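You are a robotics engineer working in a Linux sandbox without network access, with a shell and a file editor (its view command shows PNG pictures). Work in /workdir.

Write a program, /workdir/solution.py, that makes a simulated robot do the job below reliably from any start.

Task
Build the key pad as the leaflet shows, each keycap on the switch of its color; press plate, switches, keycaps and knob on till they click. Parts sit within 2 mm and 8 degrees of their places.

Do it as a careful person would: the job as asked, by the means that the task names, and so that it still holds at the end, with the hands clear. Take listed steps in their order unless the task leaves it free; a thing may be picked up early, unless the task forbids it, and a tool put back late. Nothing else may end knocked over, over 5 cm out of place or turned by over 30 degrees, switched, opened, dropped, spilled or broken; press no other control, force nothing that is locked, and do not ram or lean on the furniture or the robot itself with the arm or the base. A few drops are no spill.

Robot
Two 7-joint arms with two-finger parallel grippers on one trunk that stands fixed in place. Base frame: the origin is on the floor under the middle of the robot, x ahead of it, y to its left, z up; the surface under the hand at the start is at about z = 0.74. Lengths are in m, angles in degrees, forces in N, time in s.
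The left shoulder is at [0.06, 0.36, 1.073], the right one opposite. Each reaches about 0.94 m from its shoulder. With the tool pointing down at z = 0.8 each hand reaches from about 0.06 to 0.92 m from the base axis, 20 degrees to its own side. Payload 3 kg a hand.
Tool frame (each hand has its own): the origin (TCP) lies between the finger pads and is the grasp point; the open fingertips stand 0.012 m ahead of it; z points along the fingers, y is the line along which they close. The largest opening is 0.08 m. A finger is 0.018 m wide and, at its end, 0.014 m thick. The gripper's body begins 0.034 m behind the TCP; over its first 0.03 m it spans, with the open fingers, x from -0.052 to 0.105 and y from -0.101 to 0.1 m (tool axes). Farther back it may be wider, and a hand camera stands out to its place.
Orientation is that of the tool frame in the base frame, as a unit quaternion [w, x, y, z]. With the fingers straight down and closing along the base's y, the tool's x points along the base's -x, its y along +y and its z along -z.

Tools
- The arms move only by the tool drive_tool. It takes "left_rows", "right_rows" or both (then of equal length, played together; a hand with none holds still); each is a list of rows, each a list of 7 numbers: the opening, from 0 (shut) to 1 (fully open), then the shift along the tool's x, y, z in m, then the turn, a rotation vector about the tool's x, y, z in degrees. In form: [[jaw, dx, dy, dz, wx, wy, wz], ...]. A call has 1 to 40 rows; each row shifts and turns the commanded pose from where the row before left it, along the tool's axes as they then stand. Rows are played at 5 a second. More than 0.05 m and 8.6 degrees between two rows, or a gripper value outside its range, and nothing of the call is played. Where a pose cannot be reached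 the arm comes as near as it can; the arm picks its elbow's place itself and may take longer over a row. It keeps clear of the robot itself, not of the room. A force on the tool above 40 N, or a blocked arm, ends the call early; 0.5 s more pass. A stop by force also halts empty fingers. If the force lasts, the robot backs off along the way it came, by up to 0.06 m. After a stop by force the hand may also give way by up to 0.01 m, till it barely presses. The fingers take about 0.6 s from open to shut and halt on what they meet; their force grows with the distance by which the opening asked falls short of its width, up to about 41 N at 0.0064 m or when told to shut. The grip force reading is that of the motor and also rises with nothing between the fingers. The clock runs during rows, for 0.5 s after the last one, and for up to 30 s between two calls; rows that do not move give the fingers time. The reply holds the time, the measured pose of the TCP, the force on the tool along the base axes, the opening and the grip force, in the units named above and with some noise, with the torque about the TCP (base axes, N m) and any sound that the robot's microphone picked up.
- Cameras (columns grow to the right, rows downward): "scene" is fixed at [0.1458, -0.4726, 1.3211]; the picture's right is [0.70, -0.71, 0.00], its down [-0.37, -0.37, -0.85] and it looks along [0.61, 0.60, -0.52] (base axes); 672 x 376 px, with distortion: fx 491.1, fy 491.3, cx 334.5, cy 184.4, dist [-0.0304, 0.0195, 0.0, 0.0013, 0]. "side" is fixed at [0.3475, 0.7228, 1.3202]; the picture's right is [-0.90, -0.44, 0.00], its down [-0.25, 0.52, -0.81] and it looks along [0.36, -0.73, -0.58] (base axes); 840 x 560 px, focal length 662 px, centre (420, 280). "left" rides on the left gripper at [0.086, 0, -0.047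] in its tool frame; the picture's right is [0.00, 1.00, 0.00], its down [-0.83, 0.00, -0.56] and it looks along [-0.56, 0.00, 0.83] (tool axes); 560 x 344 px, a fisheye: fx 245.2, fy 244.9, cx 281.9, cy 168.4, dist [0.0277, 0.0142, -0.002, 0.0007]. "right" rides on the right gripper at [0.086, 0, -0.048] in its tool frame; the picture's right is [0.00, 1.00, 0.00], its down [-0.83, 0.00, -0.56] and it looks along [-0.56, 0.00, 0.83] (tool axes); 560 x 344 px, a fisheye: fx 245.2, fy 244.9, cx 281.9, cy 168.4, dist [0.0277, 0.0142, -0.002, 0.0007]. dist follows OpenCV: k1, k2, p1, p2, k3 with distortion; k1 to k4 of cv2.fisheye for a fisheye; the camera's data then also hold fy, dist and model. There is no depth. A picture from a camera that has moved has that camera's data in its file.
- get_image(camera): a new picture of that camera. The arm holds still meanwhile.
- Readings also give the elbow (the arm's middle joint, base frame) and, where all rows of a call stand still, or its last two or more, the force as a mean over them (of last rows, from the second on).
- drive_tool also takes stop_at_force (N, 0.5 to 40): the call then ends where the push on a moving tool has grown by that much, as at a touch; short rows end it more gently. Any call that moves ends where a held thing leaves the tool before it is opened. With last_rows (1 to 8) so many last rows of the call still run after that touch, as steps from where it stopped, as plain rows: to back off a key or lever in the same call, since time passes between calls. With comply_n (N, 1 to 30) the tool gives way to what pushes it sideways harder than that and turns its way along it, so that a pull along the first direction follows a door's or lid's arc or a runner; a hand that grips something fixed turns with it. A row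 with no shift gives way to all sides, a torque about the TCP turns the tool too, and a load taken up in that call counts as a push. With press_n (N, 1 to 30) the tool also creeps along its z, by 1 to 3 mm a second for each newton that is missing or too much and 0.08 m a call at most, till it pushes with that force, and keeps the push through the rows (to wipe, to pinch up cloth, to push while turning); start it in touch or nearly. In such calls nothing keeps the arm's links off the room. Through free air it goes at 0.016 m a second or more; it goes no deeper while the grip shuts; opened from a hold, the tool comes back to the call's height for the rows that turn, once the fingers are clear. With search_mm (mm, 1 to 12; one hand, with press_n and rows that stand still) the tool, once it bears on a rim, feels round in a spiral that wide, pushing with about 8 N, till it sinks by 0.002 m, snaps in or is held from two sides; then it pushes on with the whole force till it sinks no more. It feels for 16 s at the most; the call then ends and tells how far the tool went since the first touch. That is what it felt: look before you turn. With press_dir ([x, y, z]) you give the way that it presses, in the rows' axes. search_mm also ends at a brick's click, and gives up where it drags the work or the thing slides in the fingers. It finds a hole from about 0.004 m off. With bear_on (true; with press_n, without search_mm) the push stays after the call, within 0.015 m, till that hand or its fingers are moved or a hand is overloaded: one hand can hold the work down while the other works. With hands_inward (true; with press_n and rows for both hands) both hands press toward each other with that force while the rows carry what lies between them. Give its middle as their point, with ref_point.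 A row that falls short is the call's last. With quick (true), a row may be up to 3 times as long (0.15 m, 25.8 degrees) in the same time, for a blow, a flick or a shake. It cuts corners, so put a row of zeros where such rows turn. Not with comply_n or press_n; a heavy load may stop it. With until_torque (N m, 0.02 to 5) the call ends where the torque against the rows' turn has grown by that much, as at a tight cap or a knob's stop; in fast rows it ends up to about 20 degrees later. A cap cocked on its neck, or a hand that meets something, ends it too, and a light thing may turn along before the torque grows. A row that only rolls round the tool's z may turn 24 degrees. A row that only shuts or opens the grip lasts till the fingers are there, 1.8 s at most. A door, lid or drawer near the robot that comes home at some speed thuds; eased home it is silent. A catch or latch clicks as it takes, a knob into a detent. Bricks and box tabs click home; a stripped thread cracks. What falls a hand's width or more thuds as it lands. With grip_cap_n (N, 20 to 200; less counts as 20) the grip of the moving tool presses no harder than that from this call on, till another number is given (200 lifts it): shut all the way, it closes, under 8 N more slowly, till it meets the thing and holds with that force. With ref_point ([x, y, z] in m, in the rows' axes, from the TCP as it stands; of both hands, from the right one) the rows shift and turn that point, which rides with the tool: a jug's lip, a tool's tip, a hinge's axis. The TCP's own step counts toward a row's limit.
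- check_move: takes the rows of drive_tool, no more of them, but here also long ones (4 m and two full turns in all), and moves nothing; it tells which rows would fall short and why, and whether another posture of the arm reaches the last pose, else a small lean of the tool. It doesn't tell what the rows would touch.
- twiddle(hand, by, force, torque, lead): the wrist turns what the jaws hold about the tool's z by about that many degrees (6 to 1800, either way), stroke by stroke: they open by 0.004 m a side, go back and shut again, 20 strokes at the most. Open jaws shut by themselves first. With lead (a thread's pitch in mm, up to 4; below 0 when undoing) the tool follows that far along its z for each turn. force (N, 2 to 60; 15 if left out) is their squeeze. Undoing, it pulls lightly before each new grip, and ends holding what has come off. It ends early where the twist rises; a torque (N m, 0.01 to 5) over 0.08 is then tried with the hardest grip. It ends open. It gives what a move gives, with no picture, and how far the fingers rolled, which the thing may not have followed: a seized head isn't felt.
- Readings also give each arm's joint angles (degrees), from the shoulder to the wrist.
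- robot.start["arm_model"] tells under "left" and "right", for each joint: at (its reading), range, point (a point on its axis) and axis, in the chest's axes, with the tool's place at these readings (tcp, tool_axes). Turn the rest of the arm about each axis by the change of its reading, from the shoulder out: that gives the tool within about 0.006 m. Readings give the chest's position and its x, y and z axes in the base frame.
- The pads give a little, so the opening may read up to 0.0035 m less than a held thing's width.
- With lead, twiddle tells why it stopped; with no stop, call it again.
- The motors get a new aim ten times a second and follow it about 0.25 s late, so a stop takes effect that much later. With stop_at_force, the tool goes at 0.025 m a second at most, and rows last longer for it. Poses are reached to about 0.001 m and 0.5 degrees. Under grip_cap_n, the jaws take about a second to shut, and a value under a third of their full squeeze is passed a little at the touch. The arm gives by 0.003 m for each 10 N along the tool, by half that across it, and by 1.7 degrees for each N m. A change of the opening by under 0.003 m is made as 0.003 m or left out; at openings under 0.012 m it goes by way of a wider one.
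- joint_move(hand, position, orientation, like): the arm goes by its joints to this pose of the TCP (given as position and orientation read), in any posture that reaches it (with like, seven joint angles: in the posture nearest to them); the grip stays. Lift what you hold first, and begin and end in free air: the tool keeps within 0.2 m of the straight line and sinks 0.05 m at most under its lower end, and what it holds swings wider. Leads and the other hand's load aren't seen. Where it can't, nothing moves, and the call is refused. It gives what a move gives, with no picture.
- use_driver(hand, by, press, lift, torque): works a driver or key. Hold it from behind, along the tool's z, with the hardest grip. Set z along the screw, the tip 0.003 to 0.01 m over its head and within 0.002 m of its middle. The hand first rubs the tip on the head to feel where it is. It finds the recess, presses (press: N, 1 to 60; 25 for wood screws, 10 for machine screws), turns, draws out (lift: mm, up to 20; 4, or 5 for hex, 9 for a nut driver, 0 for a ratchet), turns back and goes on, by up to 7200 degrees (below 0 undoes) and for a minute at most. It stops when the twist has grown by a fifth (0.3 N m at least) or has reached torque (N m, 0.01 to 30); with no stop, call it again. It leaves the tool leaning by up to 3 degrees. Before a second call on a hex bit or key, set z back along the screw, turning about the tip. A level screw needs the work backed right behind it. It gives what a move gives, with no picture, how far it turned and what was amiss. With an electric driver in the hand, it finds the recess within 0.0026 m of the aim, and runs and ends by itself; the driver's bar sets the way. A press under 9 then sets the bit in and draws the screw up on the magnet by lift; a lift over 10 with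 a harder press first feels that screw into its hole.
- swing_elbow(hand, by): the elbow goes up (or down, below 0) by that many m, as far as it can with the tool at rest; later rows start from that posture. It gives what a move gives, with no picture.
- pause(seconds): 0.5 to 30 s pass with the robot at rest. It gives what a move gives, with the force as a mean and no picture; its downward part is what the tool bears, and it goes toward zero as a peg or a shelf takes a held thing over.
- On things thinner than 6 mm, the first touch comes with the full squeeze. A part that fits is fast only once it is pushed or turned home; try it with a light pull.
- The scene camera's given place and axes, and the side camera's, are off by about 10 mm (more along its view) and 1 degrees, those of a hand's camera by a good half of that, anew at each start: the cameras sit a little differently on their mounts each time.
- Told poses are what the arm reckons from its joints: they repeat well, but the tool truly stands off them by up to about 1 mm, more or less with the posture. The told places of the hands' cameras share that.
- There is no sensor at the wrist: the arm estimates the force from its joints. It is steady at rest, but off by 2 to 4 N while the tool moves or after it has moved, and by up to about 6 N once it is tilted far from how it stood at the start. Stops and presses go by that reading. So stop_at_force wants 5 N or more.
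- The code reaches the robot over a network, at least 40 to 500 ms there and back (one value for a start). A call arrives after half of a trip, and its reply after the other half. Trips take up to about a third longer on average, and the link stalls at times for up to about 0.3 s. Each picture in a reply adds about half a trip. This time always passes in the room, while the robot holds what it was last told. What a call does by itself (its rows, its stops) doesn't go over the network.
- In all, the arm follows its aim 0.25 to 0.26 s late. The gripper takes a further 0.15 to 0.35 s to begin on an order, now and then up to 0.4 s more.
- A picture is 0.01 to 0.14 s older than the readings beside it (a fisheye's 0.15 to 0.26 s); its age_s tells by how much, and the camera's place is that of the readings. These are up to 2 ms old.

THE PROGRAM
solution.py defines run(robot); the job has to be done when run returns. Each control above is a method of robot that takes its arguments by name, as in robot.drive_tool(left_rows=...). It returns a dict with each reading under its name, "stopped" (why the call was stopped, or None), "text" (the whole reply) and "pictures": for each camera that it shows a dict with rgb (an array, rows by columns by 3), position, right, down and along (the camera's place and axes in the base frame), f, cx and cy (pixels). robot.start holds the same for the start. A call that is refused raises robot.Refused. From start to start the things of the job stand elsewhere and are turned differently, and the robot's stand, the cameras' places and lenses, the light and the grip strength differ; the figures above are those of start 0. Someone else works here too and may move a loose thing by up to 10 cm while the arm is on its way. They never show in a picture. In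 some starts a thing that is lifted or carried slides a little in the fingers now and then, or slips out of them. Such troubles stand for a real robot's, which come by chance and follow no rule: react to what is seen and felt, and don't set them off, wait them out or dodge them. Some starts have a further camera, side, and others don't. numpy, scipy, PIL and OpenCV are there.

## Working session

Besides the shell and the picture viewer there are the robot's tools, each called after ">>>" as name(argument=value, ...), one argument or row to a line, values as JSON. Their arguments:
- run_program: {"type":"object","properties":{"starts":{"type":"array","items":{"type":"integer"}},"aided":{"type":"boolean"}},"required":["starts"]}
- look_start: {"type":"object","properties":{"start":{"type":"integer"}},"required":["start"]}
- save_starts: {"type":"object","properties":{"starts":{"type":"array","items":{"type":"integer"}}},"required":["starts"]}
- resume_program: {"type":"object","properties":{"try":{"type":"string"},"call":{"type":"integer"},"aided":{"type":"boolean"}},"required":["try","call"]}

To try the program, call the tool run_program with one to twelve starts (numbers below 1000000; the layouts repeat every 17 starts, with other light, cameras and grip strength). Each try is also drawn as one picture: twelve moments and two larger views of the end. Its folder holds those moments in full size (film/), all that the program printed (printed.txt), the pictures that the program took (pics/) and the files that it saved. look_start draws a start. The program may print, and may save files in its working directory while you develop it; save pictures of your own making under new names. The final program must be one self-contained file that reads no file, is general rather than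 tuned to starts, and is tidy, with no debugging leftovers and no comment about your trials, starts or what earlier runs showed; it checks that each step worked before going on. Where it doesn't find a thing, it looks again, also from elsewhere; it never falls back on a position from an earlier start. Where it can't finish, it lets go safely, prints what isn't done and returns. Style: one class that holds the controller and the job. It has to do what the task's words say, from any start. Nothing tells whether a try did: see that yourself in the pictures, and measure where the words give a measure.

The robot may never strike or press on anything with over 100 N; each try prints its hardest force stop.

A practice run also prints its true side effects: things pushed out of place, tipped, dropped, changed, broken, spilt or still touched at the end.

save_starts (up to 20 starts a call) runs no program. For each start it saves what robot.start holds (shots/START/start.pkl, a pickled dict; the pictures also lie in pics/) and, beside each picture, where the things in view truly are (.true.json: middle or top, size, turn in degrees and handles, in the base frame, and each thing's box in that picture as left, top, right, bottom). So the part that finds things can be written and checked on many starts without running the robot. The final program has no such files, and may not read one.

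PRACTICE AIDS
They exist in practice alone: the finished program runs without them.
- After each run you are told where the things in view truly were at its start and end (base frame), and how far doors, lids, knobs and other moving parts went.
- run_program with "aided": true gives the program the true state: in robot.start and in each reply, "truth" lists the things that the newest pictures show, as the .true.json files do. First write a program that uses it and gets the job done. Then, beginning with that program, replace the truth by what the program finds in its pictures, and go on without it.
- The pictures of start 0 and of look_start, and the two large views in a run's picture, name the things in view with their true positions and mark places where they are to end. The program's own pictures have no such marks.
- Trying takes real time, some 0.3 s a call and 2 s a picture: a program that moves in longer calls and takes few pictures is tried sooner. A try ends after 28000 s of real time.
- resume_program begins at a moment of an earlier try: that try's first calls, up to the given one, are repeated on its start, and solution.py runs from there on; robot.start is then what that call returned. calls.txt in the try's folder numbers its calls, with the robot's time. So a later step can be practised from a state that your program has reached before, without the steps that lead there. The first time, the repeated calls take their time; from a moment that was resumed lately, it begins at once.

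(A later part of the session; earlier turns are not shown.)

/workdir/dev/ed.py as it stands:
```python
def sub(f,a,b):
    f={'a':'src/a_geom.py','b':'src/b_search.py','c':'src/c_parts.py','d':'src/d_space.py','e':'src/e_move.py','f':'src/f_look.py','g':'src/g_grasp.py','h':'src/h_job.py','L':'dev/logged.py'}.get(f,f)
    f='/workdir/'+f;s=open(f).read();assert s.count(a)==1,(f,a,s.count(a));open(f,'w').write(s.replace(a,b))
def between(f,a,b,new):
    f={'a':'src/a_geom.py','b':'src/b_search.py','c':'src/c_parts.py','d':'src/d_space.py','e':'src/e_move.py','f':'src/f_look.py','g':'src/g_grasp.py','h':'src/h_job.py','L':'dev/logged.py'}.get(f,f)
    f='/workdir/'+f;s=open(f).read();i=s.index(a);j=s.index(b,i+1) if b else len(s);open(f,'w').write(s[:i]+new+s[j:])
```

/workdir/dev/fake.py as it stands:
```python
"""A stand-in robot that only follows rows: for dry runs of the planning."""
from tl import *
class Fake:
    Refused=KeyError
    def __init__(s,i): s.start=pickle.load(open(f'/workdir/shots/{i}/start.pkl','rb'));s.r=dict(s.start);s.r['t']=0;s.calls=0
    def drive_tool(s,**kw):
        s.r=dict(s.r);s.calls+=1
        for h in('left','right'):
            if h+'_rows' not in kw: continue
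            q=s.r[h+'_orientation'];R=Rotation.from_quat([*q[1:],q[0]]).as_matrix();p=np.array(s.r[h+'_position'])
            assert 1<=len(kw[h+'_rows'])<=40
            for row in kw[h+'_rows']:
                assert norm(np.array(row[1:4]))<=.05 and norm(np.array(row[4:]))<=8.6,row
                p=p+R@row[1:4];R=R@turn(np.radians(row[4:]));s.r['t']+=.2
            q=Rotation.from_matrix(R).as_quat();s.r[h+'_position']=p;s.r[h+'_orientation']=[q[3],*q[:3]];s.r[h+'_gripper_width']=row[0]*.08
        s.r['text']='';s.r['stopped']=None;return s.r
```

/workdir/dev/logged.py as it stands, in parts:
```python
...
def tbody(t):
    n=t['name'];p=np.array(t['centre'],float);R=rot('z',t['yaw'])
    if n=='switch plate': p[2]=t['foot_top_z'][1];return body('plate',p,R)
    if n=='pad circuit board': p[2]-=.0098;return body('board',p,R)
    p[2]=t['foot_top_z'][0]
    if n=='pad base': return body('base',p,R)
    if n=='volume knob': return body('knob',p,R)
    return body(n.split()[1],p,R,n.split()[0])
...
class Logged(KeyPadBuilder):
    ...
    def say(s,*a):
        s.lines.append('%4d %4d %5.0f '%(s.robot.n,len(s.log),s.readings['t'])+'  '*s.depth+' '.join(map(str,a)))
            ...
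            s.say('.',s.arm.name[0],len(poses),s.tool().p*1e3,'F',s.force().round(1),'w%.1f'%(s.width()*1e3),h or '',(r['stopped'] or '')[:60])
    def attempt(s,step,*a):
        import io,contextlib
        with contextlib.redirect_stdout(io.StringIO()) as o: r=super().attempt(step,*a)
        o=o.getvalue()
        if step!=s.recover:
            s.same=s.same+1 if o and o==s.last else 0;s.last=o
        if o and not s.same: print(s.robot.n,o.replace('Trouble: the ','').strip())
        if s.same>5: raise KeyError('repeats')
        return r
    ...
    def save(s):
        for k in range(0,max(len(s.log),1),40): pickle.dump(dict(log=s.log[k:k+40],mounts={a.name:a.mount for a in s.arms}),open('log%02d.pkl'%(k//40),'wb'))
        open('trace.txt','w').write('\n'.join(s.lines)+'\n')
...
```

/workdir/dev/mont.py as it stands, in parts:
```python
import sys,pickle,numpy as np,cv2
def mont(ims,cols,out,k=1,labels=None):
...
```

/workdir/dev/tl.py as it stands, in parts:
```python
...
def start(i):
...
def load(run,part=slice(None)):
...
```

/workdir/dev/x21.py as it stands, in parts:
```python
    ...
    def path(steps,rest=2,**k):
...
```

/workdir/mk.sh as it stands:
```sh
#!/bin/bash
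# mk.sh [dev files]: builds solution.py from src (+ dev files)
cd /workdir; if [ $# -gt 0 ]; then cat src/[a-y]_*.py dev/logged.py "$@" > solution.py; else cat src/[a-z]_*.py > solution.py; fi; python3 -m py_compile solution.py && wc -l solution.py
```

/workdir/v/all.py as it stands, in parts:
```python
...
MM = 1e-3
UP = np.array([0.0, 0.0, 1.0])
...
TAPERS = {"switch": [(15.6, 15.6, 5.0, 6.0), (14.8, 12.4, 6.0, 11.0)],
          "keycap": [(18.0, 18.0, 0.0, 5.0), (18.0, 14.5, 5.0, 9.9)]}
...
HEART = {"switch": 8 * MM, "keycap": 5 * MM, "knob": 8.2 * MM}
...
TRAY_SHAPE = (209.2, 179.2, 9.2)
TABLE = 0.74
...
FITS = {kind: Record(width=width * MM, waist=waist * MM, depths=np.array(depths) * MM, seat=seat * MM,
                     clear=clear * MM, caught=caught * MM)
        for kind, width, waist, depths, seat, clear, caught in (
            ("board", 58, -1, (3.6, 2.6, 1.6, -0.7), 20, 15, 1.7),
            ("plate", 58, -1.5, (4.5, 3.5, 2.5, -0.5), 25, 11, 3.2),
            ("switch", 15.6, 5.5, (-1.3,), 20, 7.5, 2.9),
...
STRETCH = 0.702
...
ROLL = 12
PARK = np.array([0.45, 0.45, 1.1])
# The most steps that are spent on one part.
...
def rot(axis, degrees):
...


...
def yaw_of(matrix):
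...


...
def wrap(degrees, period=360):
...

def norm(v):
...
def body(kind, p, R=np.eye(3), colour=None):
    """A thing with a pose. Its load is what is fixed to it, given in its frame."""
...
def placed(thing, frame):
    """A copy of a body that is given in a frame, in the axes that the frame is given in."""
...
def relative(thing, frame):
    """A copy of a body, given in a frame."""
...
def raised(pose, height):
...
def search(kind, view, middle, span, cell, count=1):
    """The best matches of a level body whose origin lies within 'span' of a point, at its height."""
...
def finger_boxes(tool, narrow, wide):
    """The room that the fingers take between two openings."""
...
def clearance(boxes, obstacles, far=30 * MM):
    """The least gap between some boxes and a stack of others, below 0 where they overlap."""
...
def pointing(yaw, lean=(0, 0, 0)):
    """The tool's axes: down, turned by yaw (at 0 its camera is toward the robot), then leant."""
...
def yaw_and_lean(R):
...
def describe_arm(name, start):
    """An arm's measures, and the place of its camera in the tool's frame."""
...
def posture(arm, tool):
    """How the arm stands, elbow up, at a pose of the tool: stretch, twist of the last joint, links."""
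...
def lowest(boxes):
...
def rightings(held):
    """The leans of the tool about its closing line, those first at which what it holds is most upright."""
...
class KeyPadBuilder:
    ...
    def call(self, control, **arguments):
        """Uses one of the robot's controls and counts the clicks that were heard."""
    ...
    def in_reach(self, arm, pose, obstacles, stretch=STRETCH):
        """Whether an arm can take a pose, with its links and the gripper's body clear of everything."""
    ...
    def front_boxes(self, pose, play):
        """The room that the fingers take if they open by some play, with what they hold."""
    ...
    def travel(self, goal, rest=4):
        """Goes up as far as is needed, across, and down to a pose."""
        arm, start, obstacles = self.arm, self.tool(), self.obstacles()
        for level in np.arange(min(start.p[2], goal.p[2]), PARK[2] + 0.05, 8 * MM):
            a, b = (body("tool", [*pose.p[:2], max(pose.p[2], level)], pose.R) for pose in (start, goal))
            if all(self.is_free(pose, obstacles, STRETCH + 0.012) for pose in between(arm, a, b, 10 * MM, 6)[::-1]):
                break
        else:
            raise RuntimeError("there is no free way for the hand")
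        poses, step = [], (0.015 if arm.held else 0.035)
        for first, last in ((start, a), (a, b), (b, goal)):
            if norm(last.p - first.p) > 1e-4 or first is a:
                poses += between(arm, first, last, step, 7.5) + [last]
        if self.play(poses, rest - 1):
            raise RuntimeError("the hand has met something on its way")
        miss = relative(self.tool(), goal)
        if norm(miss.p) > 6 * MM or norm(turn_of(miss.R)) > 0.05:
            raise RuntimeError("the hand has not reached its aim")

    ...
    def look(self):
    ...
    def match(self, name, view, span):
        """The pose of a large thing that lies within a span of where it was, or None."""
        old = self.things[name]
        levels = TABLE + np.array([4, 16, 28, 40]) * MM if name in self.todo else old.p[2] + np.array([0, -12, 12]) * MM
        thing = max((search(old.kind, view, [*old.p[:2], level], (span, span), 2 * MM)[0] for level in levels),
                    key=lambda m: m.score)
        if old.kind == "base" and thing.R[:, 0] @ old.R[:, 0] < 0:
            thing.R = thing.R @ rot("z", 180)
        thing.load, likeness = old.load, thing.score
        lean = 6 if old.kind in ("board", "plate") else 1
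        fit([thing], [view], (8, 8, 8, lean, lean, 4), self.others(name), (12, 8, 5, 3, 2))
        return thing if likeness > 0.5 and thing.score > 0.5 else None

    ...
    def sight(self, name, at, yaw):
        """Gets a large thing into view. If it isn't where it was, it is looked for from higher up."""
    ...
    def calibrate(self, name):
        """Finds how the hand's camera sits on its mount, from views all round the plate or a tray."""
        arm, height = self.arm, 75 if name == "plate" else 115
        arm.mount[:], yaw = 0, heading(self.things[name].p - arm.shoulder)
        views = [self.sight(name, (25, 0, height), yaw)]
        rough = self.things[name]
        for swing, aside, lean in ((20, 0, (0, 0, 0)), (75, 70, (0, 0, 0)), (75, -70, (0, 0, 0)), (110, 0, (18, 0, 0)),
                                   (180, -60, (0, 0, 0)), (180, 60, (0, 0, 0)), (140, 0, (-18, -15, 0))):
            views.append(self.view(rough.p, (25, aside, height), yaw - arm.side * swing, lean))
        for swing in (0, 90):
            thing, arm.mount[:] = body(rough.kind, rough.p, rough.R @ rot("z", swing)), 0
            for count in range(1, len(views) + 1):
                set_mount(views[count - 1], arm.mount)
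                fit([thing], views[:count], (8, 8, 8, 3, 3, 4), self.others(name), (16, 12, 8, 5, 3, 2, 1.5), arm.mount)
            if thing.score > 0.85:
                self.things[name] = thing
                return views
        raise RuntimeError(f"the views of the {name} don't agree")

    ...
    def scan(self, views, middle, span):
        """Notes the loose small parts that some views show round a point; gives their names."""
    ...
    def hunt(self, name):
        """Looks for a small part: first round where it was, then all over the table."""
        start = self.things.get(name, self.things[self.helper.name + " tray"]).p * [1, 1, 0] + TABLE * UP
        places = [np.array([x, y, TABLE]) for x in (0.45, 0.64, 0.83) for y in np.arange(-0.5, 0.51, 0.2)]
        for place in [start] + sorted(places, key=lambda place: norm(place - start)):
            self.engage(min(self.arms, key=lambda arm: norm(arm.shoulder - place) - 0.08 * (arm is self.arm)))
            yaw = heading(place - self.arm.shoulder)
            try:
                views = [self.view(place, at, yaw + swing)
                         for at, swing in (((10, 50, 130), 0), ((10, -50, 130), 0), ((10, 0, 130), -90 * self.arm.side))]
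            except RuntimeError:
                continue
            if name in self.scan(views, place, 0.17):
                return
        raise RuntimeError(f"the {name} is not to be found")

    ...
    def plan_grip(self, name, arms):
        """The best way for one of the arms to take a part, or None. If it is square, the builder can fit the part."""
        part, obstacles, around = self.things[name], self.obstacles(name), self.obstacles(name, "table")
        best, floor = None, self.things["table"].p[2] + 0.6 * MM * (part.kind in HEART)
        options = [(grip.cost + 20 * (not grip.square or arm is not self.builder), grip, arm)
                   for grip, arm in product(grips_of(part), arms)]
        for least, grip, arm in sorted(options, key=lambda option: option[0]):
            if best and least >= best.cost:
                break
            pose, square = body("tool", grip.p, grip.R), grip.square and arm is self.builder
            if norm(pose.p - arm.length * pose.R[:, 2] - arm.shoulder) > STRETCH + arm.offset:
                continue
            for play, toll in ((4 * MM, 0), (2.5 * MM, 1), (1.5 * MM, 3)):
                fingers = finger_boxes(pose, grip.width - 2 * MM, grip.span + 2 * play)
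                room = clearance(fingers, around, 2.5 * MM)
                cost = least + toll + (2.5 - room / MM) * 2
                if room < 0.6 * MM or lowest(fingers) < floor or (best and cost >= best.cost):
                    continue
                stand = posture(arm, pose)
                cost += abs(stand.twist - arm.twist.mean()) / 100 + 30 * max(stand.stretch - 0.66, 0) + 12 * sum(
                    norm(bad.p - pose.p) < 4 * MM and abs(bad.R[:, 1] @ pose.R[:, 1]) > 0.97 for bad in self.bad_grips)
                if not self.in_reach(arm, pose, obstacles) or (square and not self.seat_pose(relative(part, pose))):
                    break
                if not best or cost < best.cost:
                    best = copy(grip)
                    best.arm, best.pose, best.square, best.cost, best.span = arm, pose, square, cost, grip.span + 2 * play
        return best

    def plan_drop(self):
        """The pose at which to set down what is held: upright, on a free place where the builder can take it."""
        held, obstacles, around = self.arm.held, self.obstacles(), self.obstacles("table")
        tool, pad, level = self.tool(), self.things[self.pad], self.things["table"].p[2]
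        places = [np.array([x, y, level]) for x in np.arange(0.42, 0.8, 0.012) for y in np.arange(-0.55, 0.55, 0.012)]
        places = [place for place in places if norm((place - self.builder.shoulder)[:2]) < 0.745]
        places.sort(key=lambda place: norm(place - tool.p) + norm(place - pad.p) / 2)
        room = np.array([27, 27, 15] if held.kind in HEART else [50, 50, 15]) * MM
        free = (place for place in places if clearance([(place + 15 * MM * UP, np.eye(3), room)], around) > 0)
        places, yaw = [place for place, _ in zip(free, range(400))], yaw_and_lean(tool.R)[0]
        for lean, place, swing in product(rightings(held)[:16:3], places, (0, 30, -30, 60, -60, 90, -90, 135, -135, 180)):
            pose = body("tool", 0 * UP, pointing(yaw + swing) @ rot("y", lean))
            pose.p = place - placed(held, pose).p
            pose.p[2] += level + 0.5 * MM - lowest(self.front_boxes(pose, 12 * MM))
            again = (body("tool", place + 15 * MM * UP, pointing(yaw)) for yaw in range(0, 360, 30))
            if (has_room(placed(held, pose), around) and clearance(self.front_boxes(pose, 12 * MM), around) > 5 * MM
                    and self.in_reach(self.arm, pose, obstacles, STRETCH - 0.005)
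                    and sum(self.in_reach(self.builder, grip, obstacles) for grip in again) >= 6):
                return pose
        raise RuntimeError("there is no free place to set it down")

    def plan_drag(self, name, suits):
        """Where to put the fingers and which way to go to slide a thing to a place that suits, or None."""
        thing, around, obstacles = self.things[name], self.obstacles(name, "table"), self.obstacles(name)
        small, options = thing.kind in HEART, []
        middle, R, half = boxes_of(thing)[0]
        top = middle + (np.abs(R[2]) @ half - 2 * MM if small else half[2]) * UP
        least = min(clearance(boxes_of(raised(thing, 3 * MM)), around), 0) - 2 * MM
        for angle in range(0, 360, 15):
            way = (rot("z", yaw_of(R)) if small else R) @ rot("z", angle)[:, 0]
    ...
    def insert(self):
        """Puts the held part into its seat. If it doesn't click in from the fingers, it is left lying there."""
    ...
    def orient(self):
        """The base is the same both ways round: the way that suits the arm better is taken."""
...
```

```bash
cd /workdir && cat > /tmp/j.py <<'E'
import sys;sys.path.insert(0,'/workdir/dev')
from tl import *
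import pickle,glob
run=sys.argv[1]
L=[e for f in sorted(glob.glob(f'/workdir/runs/{run}/log*.pkl')) for e in pickle.load(open(f,'rb'))['log']]
s=start(int(run.split('start')[1])%17)[0]
last=None
for i,e in enumerate(L):
    a=e['arm'];r=e['readings'];J=np.array(r[a+'_joint angles']);arm=describe_arm(a,s)
    dev=norm(np.array(r[a+'_elbow'])-posture(arm,e['tool']).elbow)*1e3
    if last is None or a!=last[0] or abs(dev-last[1])>25:
        print(i,e['call'],a[0],e['tag'],(e['tool'].p*1e3).round(),'y%.0f'%yaw_and_lean(e['tool'].R)[0],J.round(),'dev %.0f'%dev);last=(a,dev)
E
python3 /tmp/j.py 033_start2; cat dev/t_plan.py
```

```text
0 3 l calibrate [672. 328. 834.] y-3 [  2.  31.   1. 113.  -1.  36.   0.] dev 2
2 7 l calibrate [584. 290. 834.] y-78 [-10.  21.  16. 132. -12.  29. -62.] dev 35
5 13 l calibrate [619. 269. 834.] y177 [ -26.   30.   34.  122.  -30.   35. -154.] dev 88
7 17 l calibrate [629. 344. 834.] y-143 [ -45.   36.   42.  121.   -0.   36. -151.] dev 117
8 19 l locate [666. 102. 825.] y-20 [ 22.  38.   1. 102.  -1.  40.   3.] dev 2
11 25 l locate [723. 325. 838.] y-132 [ -13.   39.   18.  100.  -16.   43. -119.] dev 49
14 36 l locate [730. 227. 828.] y-8 [15. 41. -4. 95.  4. 44.  0.] dev 12
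31 104 r calibrate [713. -87. 855.] y23 [18. 43.  6. 88. -5. 50.  3.] dev 15
35 112 r calibrate [655. -72. 836.] y98 [  8.  39.  20. 101. -18.  43. -60.] dev 53
36 114 r calibrate [685. -93. 832.] y133 [ -5.  41.  27. 109. -28.  20. -94.] dev 91
39 120 r calibrate [698. -74. 835.] y163 [  11.   66.   28.   52.  -27.   91. -128.] dev 42
40 122 r inspect [734.  11. 797.] y-144 [   8.   68.   36.   61.  -38.   62. -172.] dev 71
43 138 l inspect [687. -28. 798.] y-81 [ 23.  55.  12.  77. -13.  50. -42.] dev 31
46 148 l line_up [640. 154. 813.] y-30 [ 18.  34.   1. 112.  -1.  34. -10.] dev 3
47 164 l inspect [ 579. -181.  801.] y-115 [ 33.  58.  19.  71. -20.  54. -59.] dev 45
49 168 l pick [ 639. -156.  793.] y-25 [39. 64.  5. 59. -5. 57. 18.] dev 10
51 192 r inspect [ 779. -124.  798.] y155 [  16.   58.    3.   69.   -3.   53. -135.] dev 7
54 207 l inspect [680. -27. 798.] y-85 [ 23.  53.  11.  79. -12.  49. -47.] dev 29
57 219 l inspect [722.  49. 801.] y-22 [25. 52. -0. 79.  0. 48.  3.] dev 0
61 227 l pick [700.  86. 814.] y-104 [ -6.  50.  30.  92.  -1.  42. -89.] dev 87
62 237 l inspect [672.  32. 801.] y16 [ 44.  48. -18.  91.  19.  44.  33.] dev 51
64 241 l pick [610.  62. 791.] y-69 [ 32.  38.  -3. 109.   4.  33. -43.] dev 10
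67 263 l inspect [622. -15. 802.] y-0 [ 48.  44. -16.  96.  16.  42.  24.] dev 47
68 265 l pick [595. -56. 794.] y-89 [ 37.  44.   1.  96.  -1.  40. -50.] dev 3
69 271 l line_up [626. 128. 815.] y-30 [ 33.  33. -11. 113.  10.  35. -14.] dev 30
74 313 r inspect [ 787. -141.  801.] y32 [ 25.  59. -12.  68.  13.  54. -21.] dev 26
77 329 l inspect [663. -24. 793.] y-88 [ 36.  50.  -5.  84.   4.  46. -58.] dev 13
80 341 l line_up [670. 102. 812.] y-30 [ 38.  41. -17. 100.  18.  41. -18.] dev 49
81 360 r inspect [ 560. -104.  799.] y171 [  34.   29.   -6.  124.    6.   27. -148.] dev 17
83 364 r pick [ 600. -154.  793.] y171 [  65.   44.  -38.  135.    5.  -17. -135.] dev 168
84 377 l inspect [ 499. -158.  791.] y-99 [ 56.  45.  -7.  95.   7.  41. -53.] dev 19
87 387 l line_up [642. 155. 822.] y-31 [ 42.  36. -23. 111.  23.  39. -27.] dev 65
88 403 r inspect [ 823. -194.  796.] y-5 [ 36.  76. -49.  53.  52.  69.   1.] dev 79
90 407 r pick [ 774. -143.  790.] y10 [ 48.  70. -49.  70.  53.  63. -15.] dev 119
91 418 l inspect [625. -18. 794.] y-81 [ 50.  46. -18.  95.  19.  42. -58.] dev 53
95 430 l inspect [672.  79. 795.] y9 [ 54.  50. -33.  95.  36.  46.  13.] dev 102
96 432 l pick [664.  33. 788.] y-81 [ 44.  48. -17.  92.  19.  43. -63.] dev 52
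97 439 l line_up [664. 143. 823.] y-30 [ 46.  40. -28. 105.  28.  42. -28.] dev 82
98 453 r inspect [ 801. -102.  798.] y-31 [ 41.  76. -46.  51.  49.  69.  35.] dev 70
100 457 r pick [776. -38. 791.] y-0 [ 52.  72. -45.  64.  49.  54.   6.] dev 101
101 468 l inspect [675. -25. 795.] y-90 [ 50.  55. -24.  80.  26.  50. -71.] dev 65
102 470 l inspect [761.   1. 804.] y-90 [ 38.  69. -22.  50.  23.  64. -71.] dev 33
103 472 l pick [720.  23. 788.] y-91 [ 44.  59. -24.  74.  26.  53. -76.] dev 59
104 480 l line_up [686. 129. 824.] y-30 [ 53.  47. -37.  98.  37.  48. -32.] dev 109
105 493 l inspect [593. -49. 798.] y-124 [ 54.  45. -18.  97.  19.  42. -98.] dev 53
108 505 l inspect [654.  69. 798.] y-22 [ 59.  49. -36.  98.  39.  45. -19.] dev 114
112 513 l pick [606.  88. 785.] y-143 [  42.   38.  -15.  112.   17.   32. -128.] dev 49
116 534 l line_up [624. 126. 821.] y-30 [ 72.  46. -48. 113.  33.  38. -24.] dev 159
117 546 r inspect [682. 123. 827.] y45 [ 57.  71. -40.  51.  41.  69. -20.] dev 58
118 548 r inspect [603. 170. 828.] y60 [ 69.  64. -40.  67.  40.  62. -33.] dev 88
120 561 l inspect [532.  75. 794.] y-139 [ 153.  -51. -123.  121.  -64.   47.  -67.] dev 210
123 571 l line_up [623. 127. 823.] y-30 [ 154.  -51. -124.  109.  -68.   59.   37.] dev 180
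124 581 l inspect [558. 111. 828.] y-122 [ 139.  -62. -109.  120.  -72.   61.  -52.] dev 272
125 583 l inspect [643.  88. 829.] y-122 [ 150.  -67. -112.  101.  -70.   66.  -60.] dev 237
126 596 r inspect [771. -24. 800.] y162 [  37.   70.  -24.   51.   26.   64. -146.] dev 37
128 600 r pick [806. -86. 785.] y-3 [ 46.  76. -47.  58.  51.  57.   6.] dev 90
129 612 l inspect [625. -20. 796.] y-93 [ 164.  -77. -111.   90.  -76.   70.  -25.] dev 231
130 615 l inspect [624. -21. 795.] y-94 [160. -90. -99.  90. -90.  81. -24.] dev 275
from fake import *
for i in map(int,sys.argv[1:]):
    r=Fake(i);s=KeyPadBuilder(r);t0=time.time();s.survey();T=start(i)[2];s.colours=['red','yellow','blue','green','orange','purple']
    for t in T.values(): b=tbody(t);b.score=1;s.things[b.name]=b
    for a in s.arms:
        tr=s.things[a.name+' tray'];set_mount(a.view,np.zeros(6))
    s.orient();out=[]
    for n in ['board','plate']+[f'{c} {k}' for k in TAPERS for c in s.colours]+['knob']:
        if n not in s.things: out.append(n+':?');continue
        g=s.plan_grip(n,s.arms);out.append(n[:2]+n.split()[-1][0]+':'+('%s%.0f'%('Q' if g.square else 'B' if g.arm is s.builder else 'H',g.cost) if g else '--'))
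        s.things.pop(n)
    print(i,' '.join(out),'%.1fs'%(time.time()-t0))
```

```bash
cd /workdir
cat > /tmp/e.py <<'E'
import sys;sys.path.insert(0,'/workdir/dev')
from ed import *
sub('a','PARK = np.array([0.45, 0.45, 1.1])','PARK = np.array([0.56, 0.52, 1.08])')
sub('f','''        old = self.things[name]
        levels = TABLE + np.array([4, 16, 28, 40]) * MM if name in self.todo else old.p[2] + np.array([0, -12, 12]) * MM
        thing = max((search(old.kind, view, [*old.p[:2], level], (span, span), 2 * MM)[0] for level in levels),
                    key=lambda m: m.score)
''','''        old, table = self.things[name], self.things["table"].p[2]
        levels = [0] if old.kind not in FITS else [FITS[name].seat] if name == self.pad else np.array([4, 16, 28, 40]) * MM
        thing = max((search(old.kind, view, [*old.p[:2], table + level], (span, span), 2 * MM)[0] for level in levels),
                    key=lambda m: m.score)
''')
sub('f','''        views = [self.sight(name, (25, 0, height), yaw)]
''','''        views = [self.sight(name, (25, 0, height) if name == "plate" else (-10, 0, 160), yaw)]
''')
sub('f','''            if name in self.scan(views, place, 0.17):
                return
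''','''            for tray in (arm.name + " tray" for arm in self.arms):
                if norm(self.things[tray].p - place) < 0.12:
                    self.things[tray] = self.match(tray, views[-1], 0.11) or self.things[tray]
            if name in self.scan(views, place, 0.17):
                return
''')
sub('e','''        arm, start, obstacles = self.arm, self.tool(), self.obstacles()
''','''        if norm(self.readings[self.arm.name + "_elbow"] - posture(self.arm, self.tool()).elbow) > 70 * MM:
            self.readings = self.call("swing_elbow", hand=self.arm.name, by=0.3)
        arm, start, obstacles = self.arm, self.tool(), self.obstacles()
''')
between('g','    def plan_drop(self):','    def plan_drag(','''    def ground(self, place):
        """The point of the table, or of a tray's floor, at a place."""
        trays = [relative(body("place", place), thing) for thing in self.things.values() if thing.kind == "tray"]
        inside = any((np.abs(tray.p[:2]) < np.array(TRAY_SHAPE[:2]) / 2 * MM).all() for tray in trays)
        return np.array([*place[:2], self.things["table"].p[2] + 4 * MM * inside])

    def plan_drop(self):
        """The pose at which to set down what is held: upright, on a free place where the builder can take it."""
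        held, obstacles, around = self.arm.held, self.obstacles(), self.obstacles("table")
        tool, pad, small = self.tool(), self.things[self.pad], held.kind in HEART
        places = [np.array([x, y, TABLE]) for x in np.arange(0.42, 0.82, 0.012) for y in np.arange(-0.55, 0.55, 0.012)]
        places = [self.ground(place) for place in places
                  if all(norm((place - arm.shoulder)[:2]) < 0.765 for arm in (self.builder, self.arm))]
        places.sort(key=lambda place: norm(place - tool.p) + norm(place - pad.p) / 2)
        yaw = yaw_and_lean(tool.R)[0]
        for room, lean in product((30, 18) if small else (50,), rightings(held)[:16:3]):
            free = (place for place in places
                    if clearance([(place + 17 * MM * UP, np.eye(3), np.array([room, room, 15]) * MM)], around) > 0)
            for (place, _), swing in product(zip(free, range(300)), (0, 30, -30, 60, -60, 90, -90, 135, -135, 180)):
                pose = body("tool", 0 * UP, pointing(yaw + swing) @ rot("y", lean))
                pose.p = place - placed(held, pose).p
                pose.p[2] += place[2] + 0.5 * MM - lowest(self.front_boxes(pose, 12 * MM))
                part, width = placed(held, pose), FITS[held.kind].width
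                again = [body("tool", place + 16 * MM * UP, pointing(angle + (yaw + swing if small else yaw_of(part.R))))
                         for angle in range(0, 360, 90 if small else 180)]
                if (self.in_reach(self.arm, pose, obstacles, STRETCH - 0.005)
                        and clearance([raised_box(piece) for piece in self.front_boxes(pose, 12 * MM)], around) > 0
                        and any(self.in_reach(self.builder, grip, obstacles, STRETCH - 0.01) and
                                clearance(finger_boxes(grip, width, width + 16 * MM), around) > 0 for grip in again)):
                    return pose
        raise RuntimeError("there is no free place to set it down")

''')
E
python3 /tmp/e.py
```

```text
(no output)
```

```bash
cd /workdir && cat > /tmp/e.py <<'E'
import sys;sys.path.insert(0,'/workdir/dev')
from ed import *
sub('g','clearance([raised_box(piece) for piece in self.front_boxes(pose, 12 * MM)], around) > 0','clearance(self.front_boxes(raised(pose, 6 * MM), 12 * MM), around) > 4 * MM')
sub('g','grip.cost + 20 * (not grip.square or arm is not self.builder), grip, arm)','grip.cost + (20 * (not grip.square) if arm is self.builder else 27), grip, arm)')
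sub('L','''    def attempt(s,step,*a):''','''    def call(s,control,**kw):
        r=super().call(control,**kw)
        if control not in('drive_tool','get_image'): s.say('*',control,kw.get('hand'),np.array(s.readings[s.arm.name+'_joint angles']).round(),'->',np.array(r[s.arm.name+'_joint angles']).round(),(np.array(r[s.arm.name+'_position'])-s.tool().p)*1e3)
        return r
    def attempt(s,step,*a):''')
E
python3 /tmp/e.py
cat > dev/x24.py <<'E'
def run(robot):
    s=Logged(robot)
    try:
        s.attempt(s.survey)
        sv={n:copy(t) for n,t in s.things.items()}
        for step in (s.prepare,s.read_leaflet):
            any(s.attempt(step) for _ in range(3))
        s.orient();s.todo=["board","plate"]+[f"{c} {k}" for k in TAPERS for c in s.colours]+["knob"]
        s.attempt(s.engage,s.helper);s.look()
        for a in s.arms:
            n=a.name+' tray';t=s.things[n];print(n[0],(t.p*1e3).round(),'y%.0f s%.2f'%(yaw_of(t.R),t.score),'survey off',((sv[n].p-t.p)*1e3).round(),'%.0f'%wrap(yaw_of(sv[n].R)-yaw_of(t.R),180))
        small=[n for n,t in s.things.items() if t.kind in HEART]
        print(len(small),'found; worst',max(norm(s.things[n].p-tbody(s.truth[n]).p)*1e3 for n in small).round(1),'missing',[n for n in s.todo if n not in s.things])
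    except Exception: traceback.print_exc(limit=-3)
    finally: s.save()
E
./mk.sh dev/x24.py
```

```text
1730 solution.py
```

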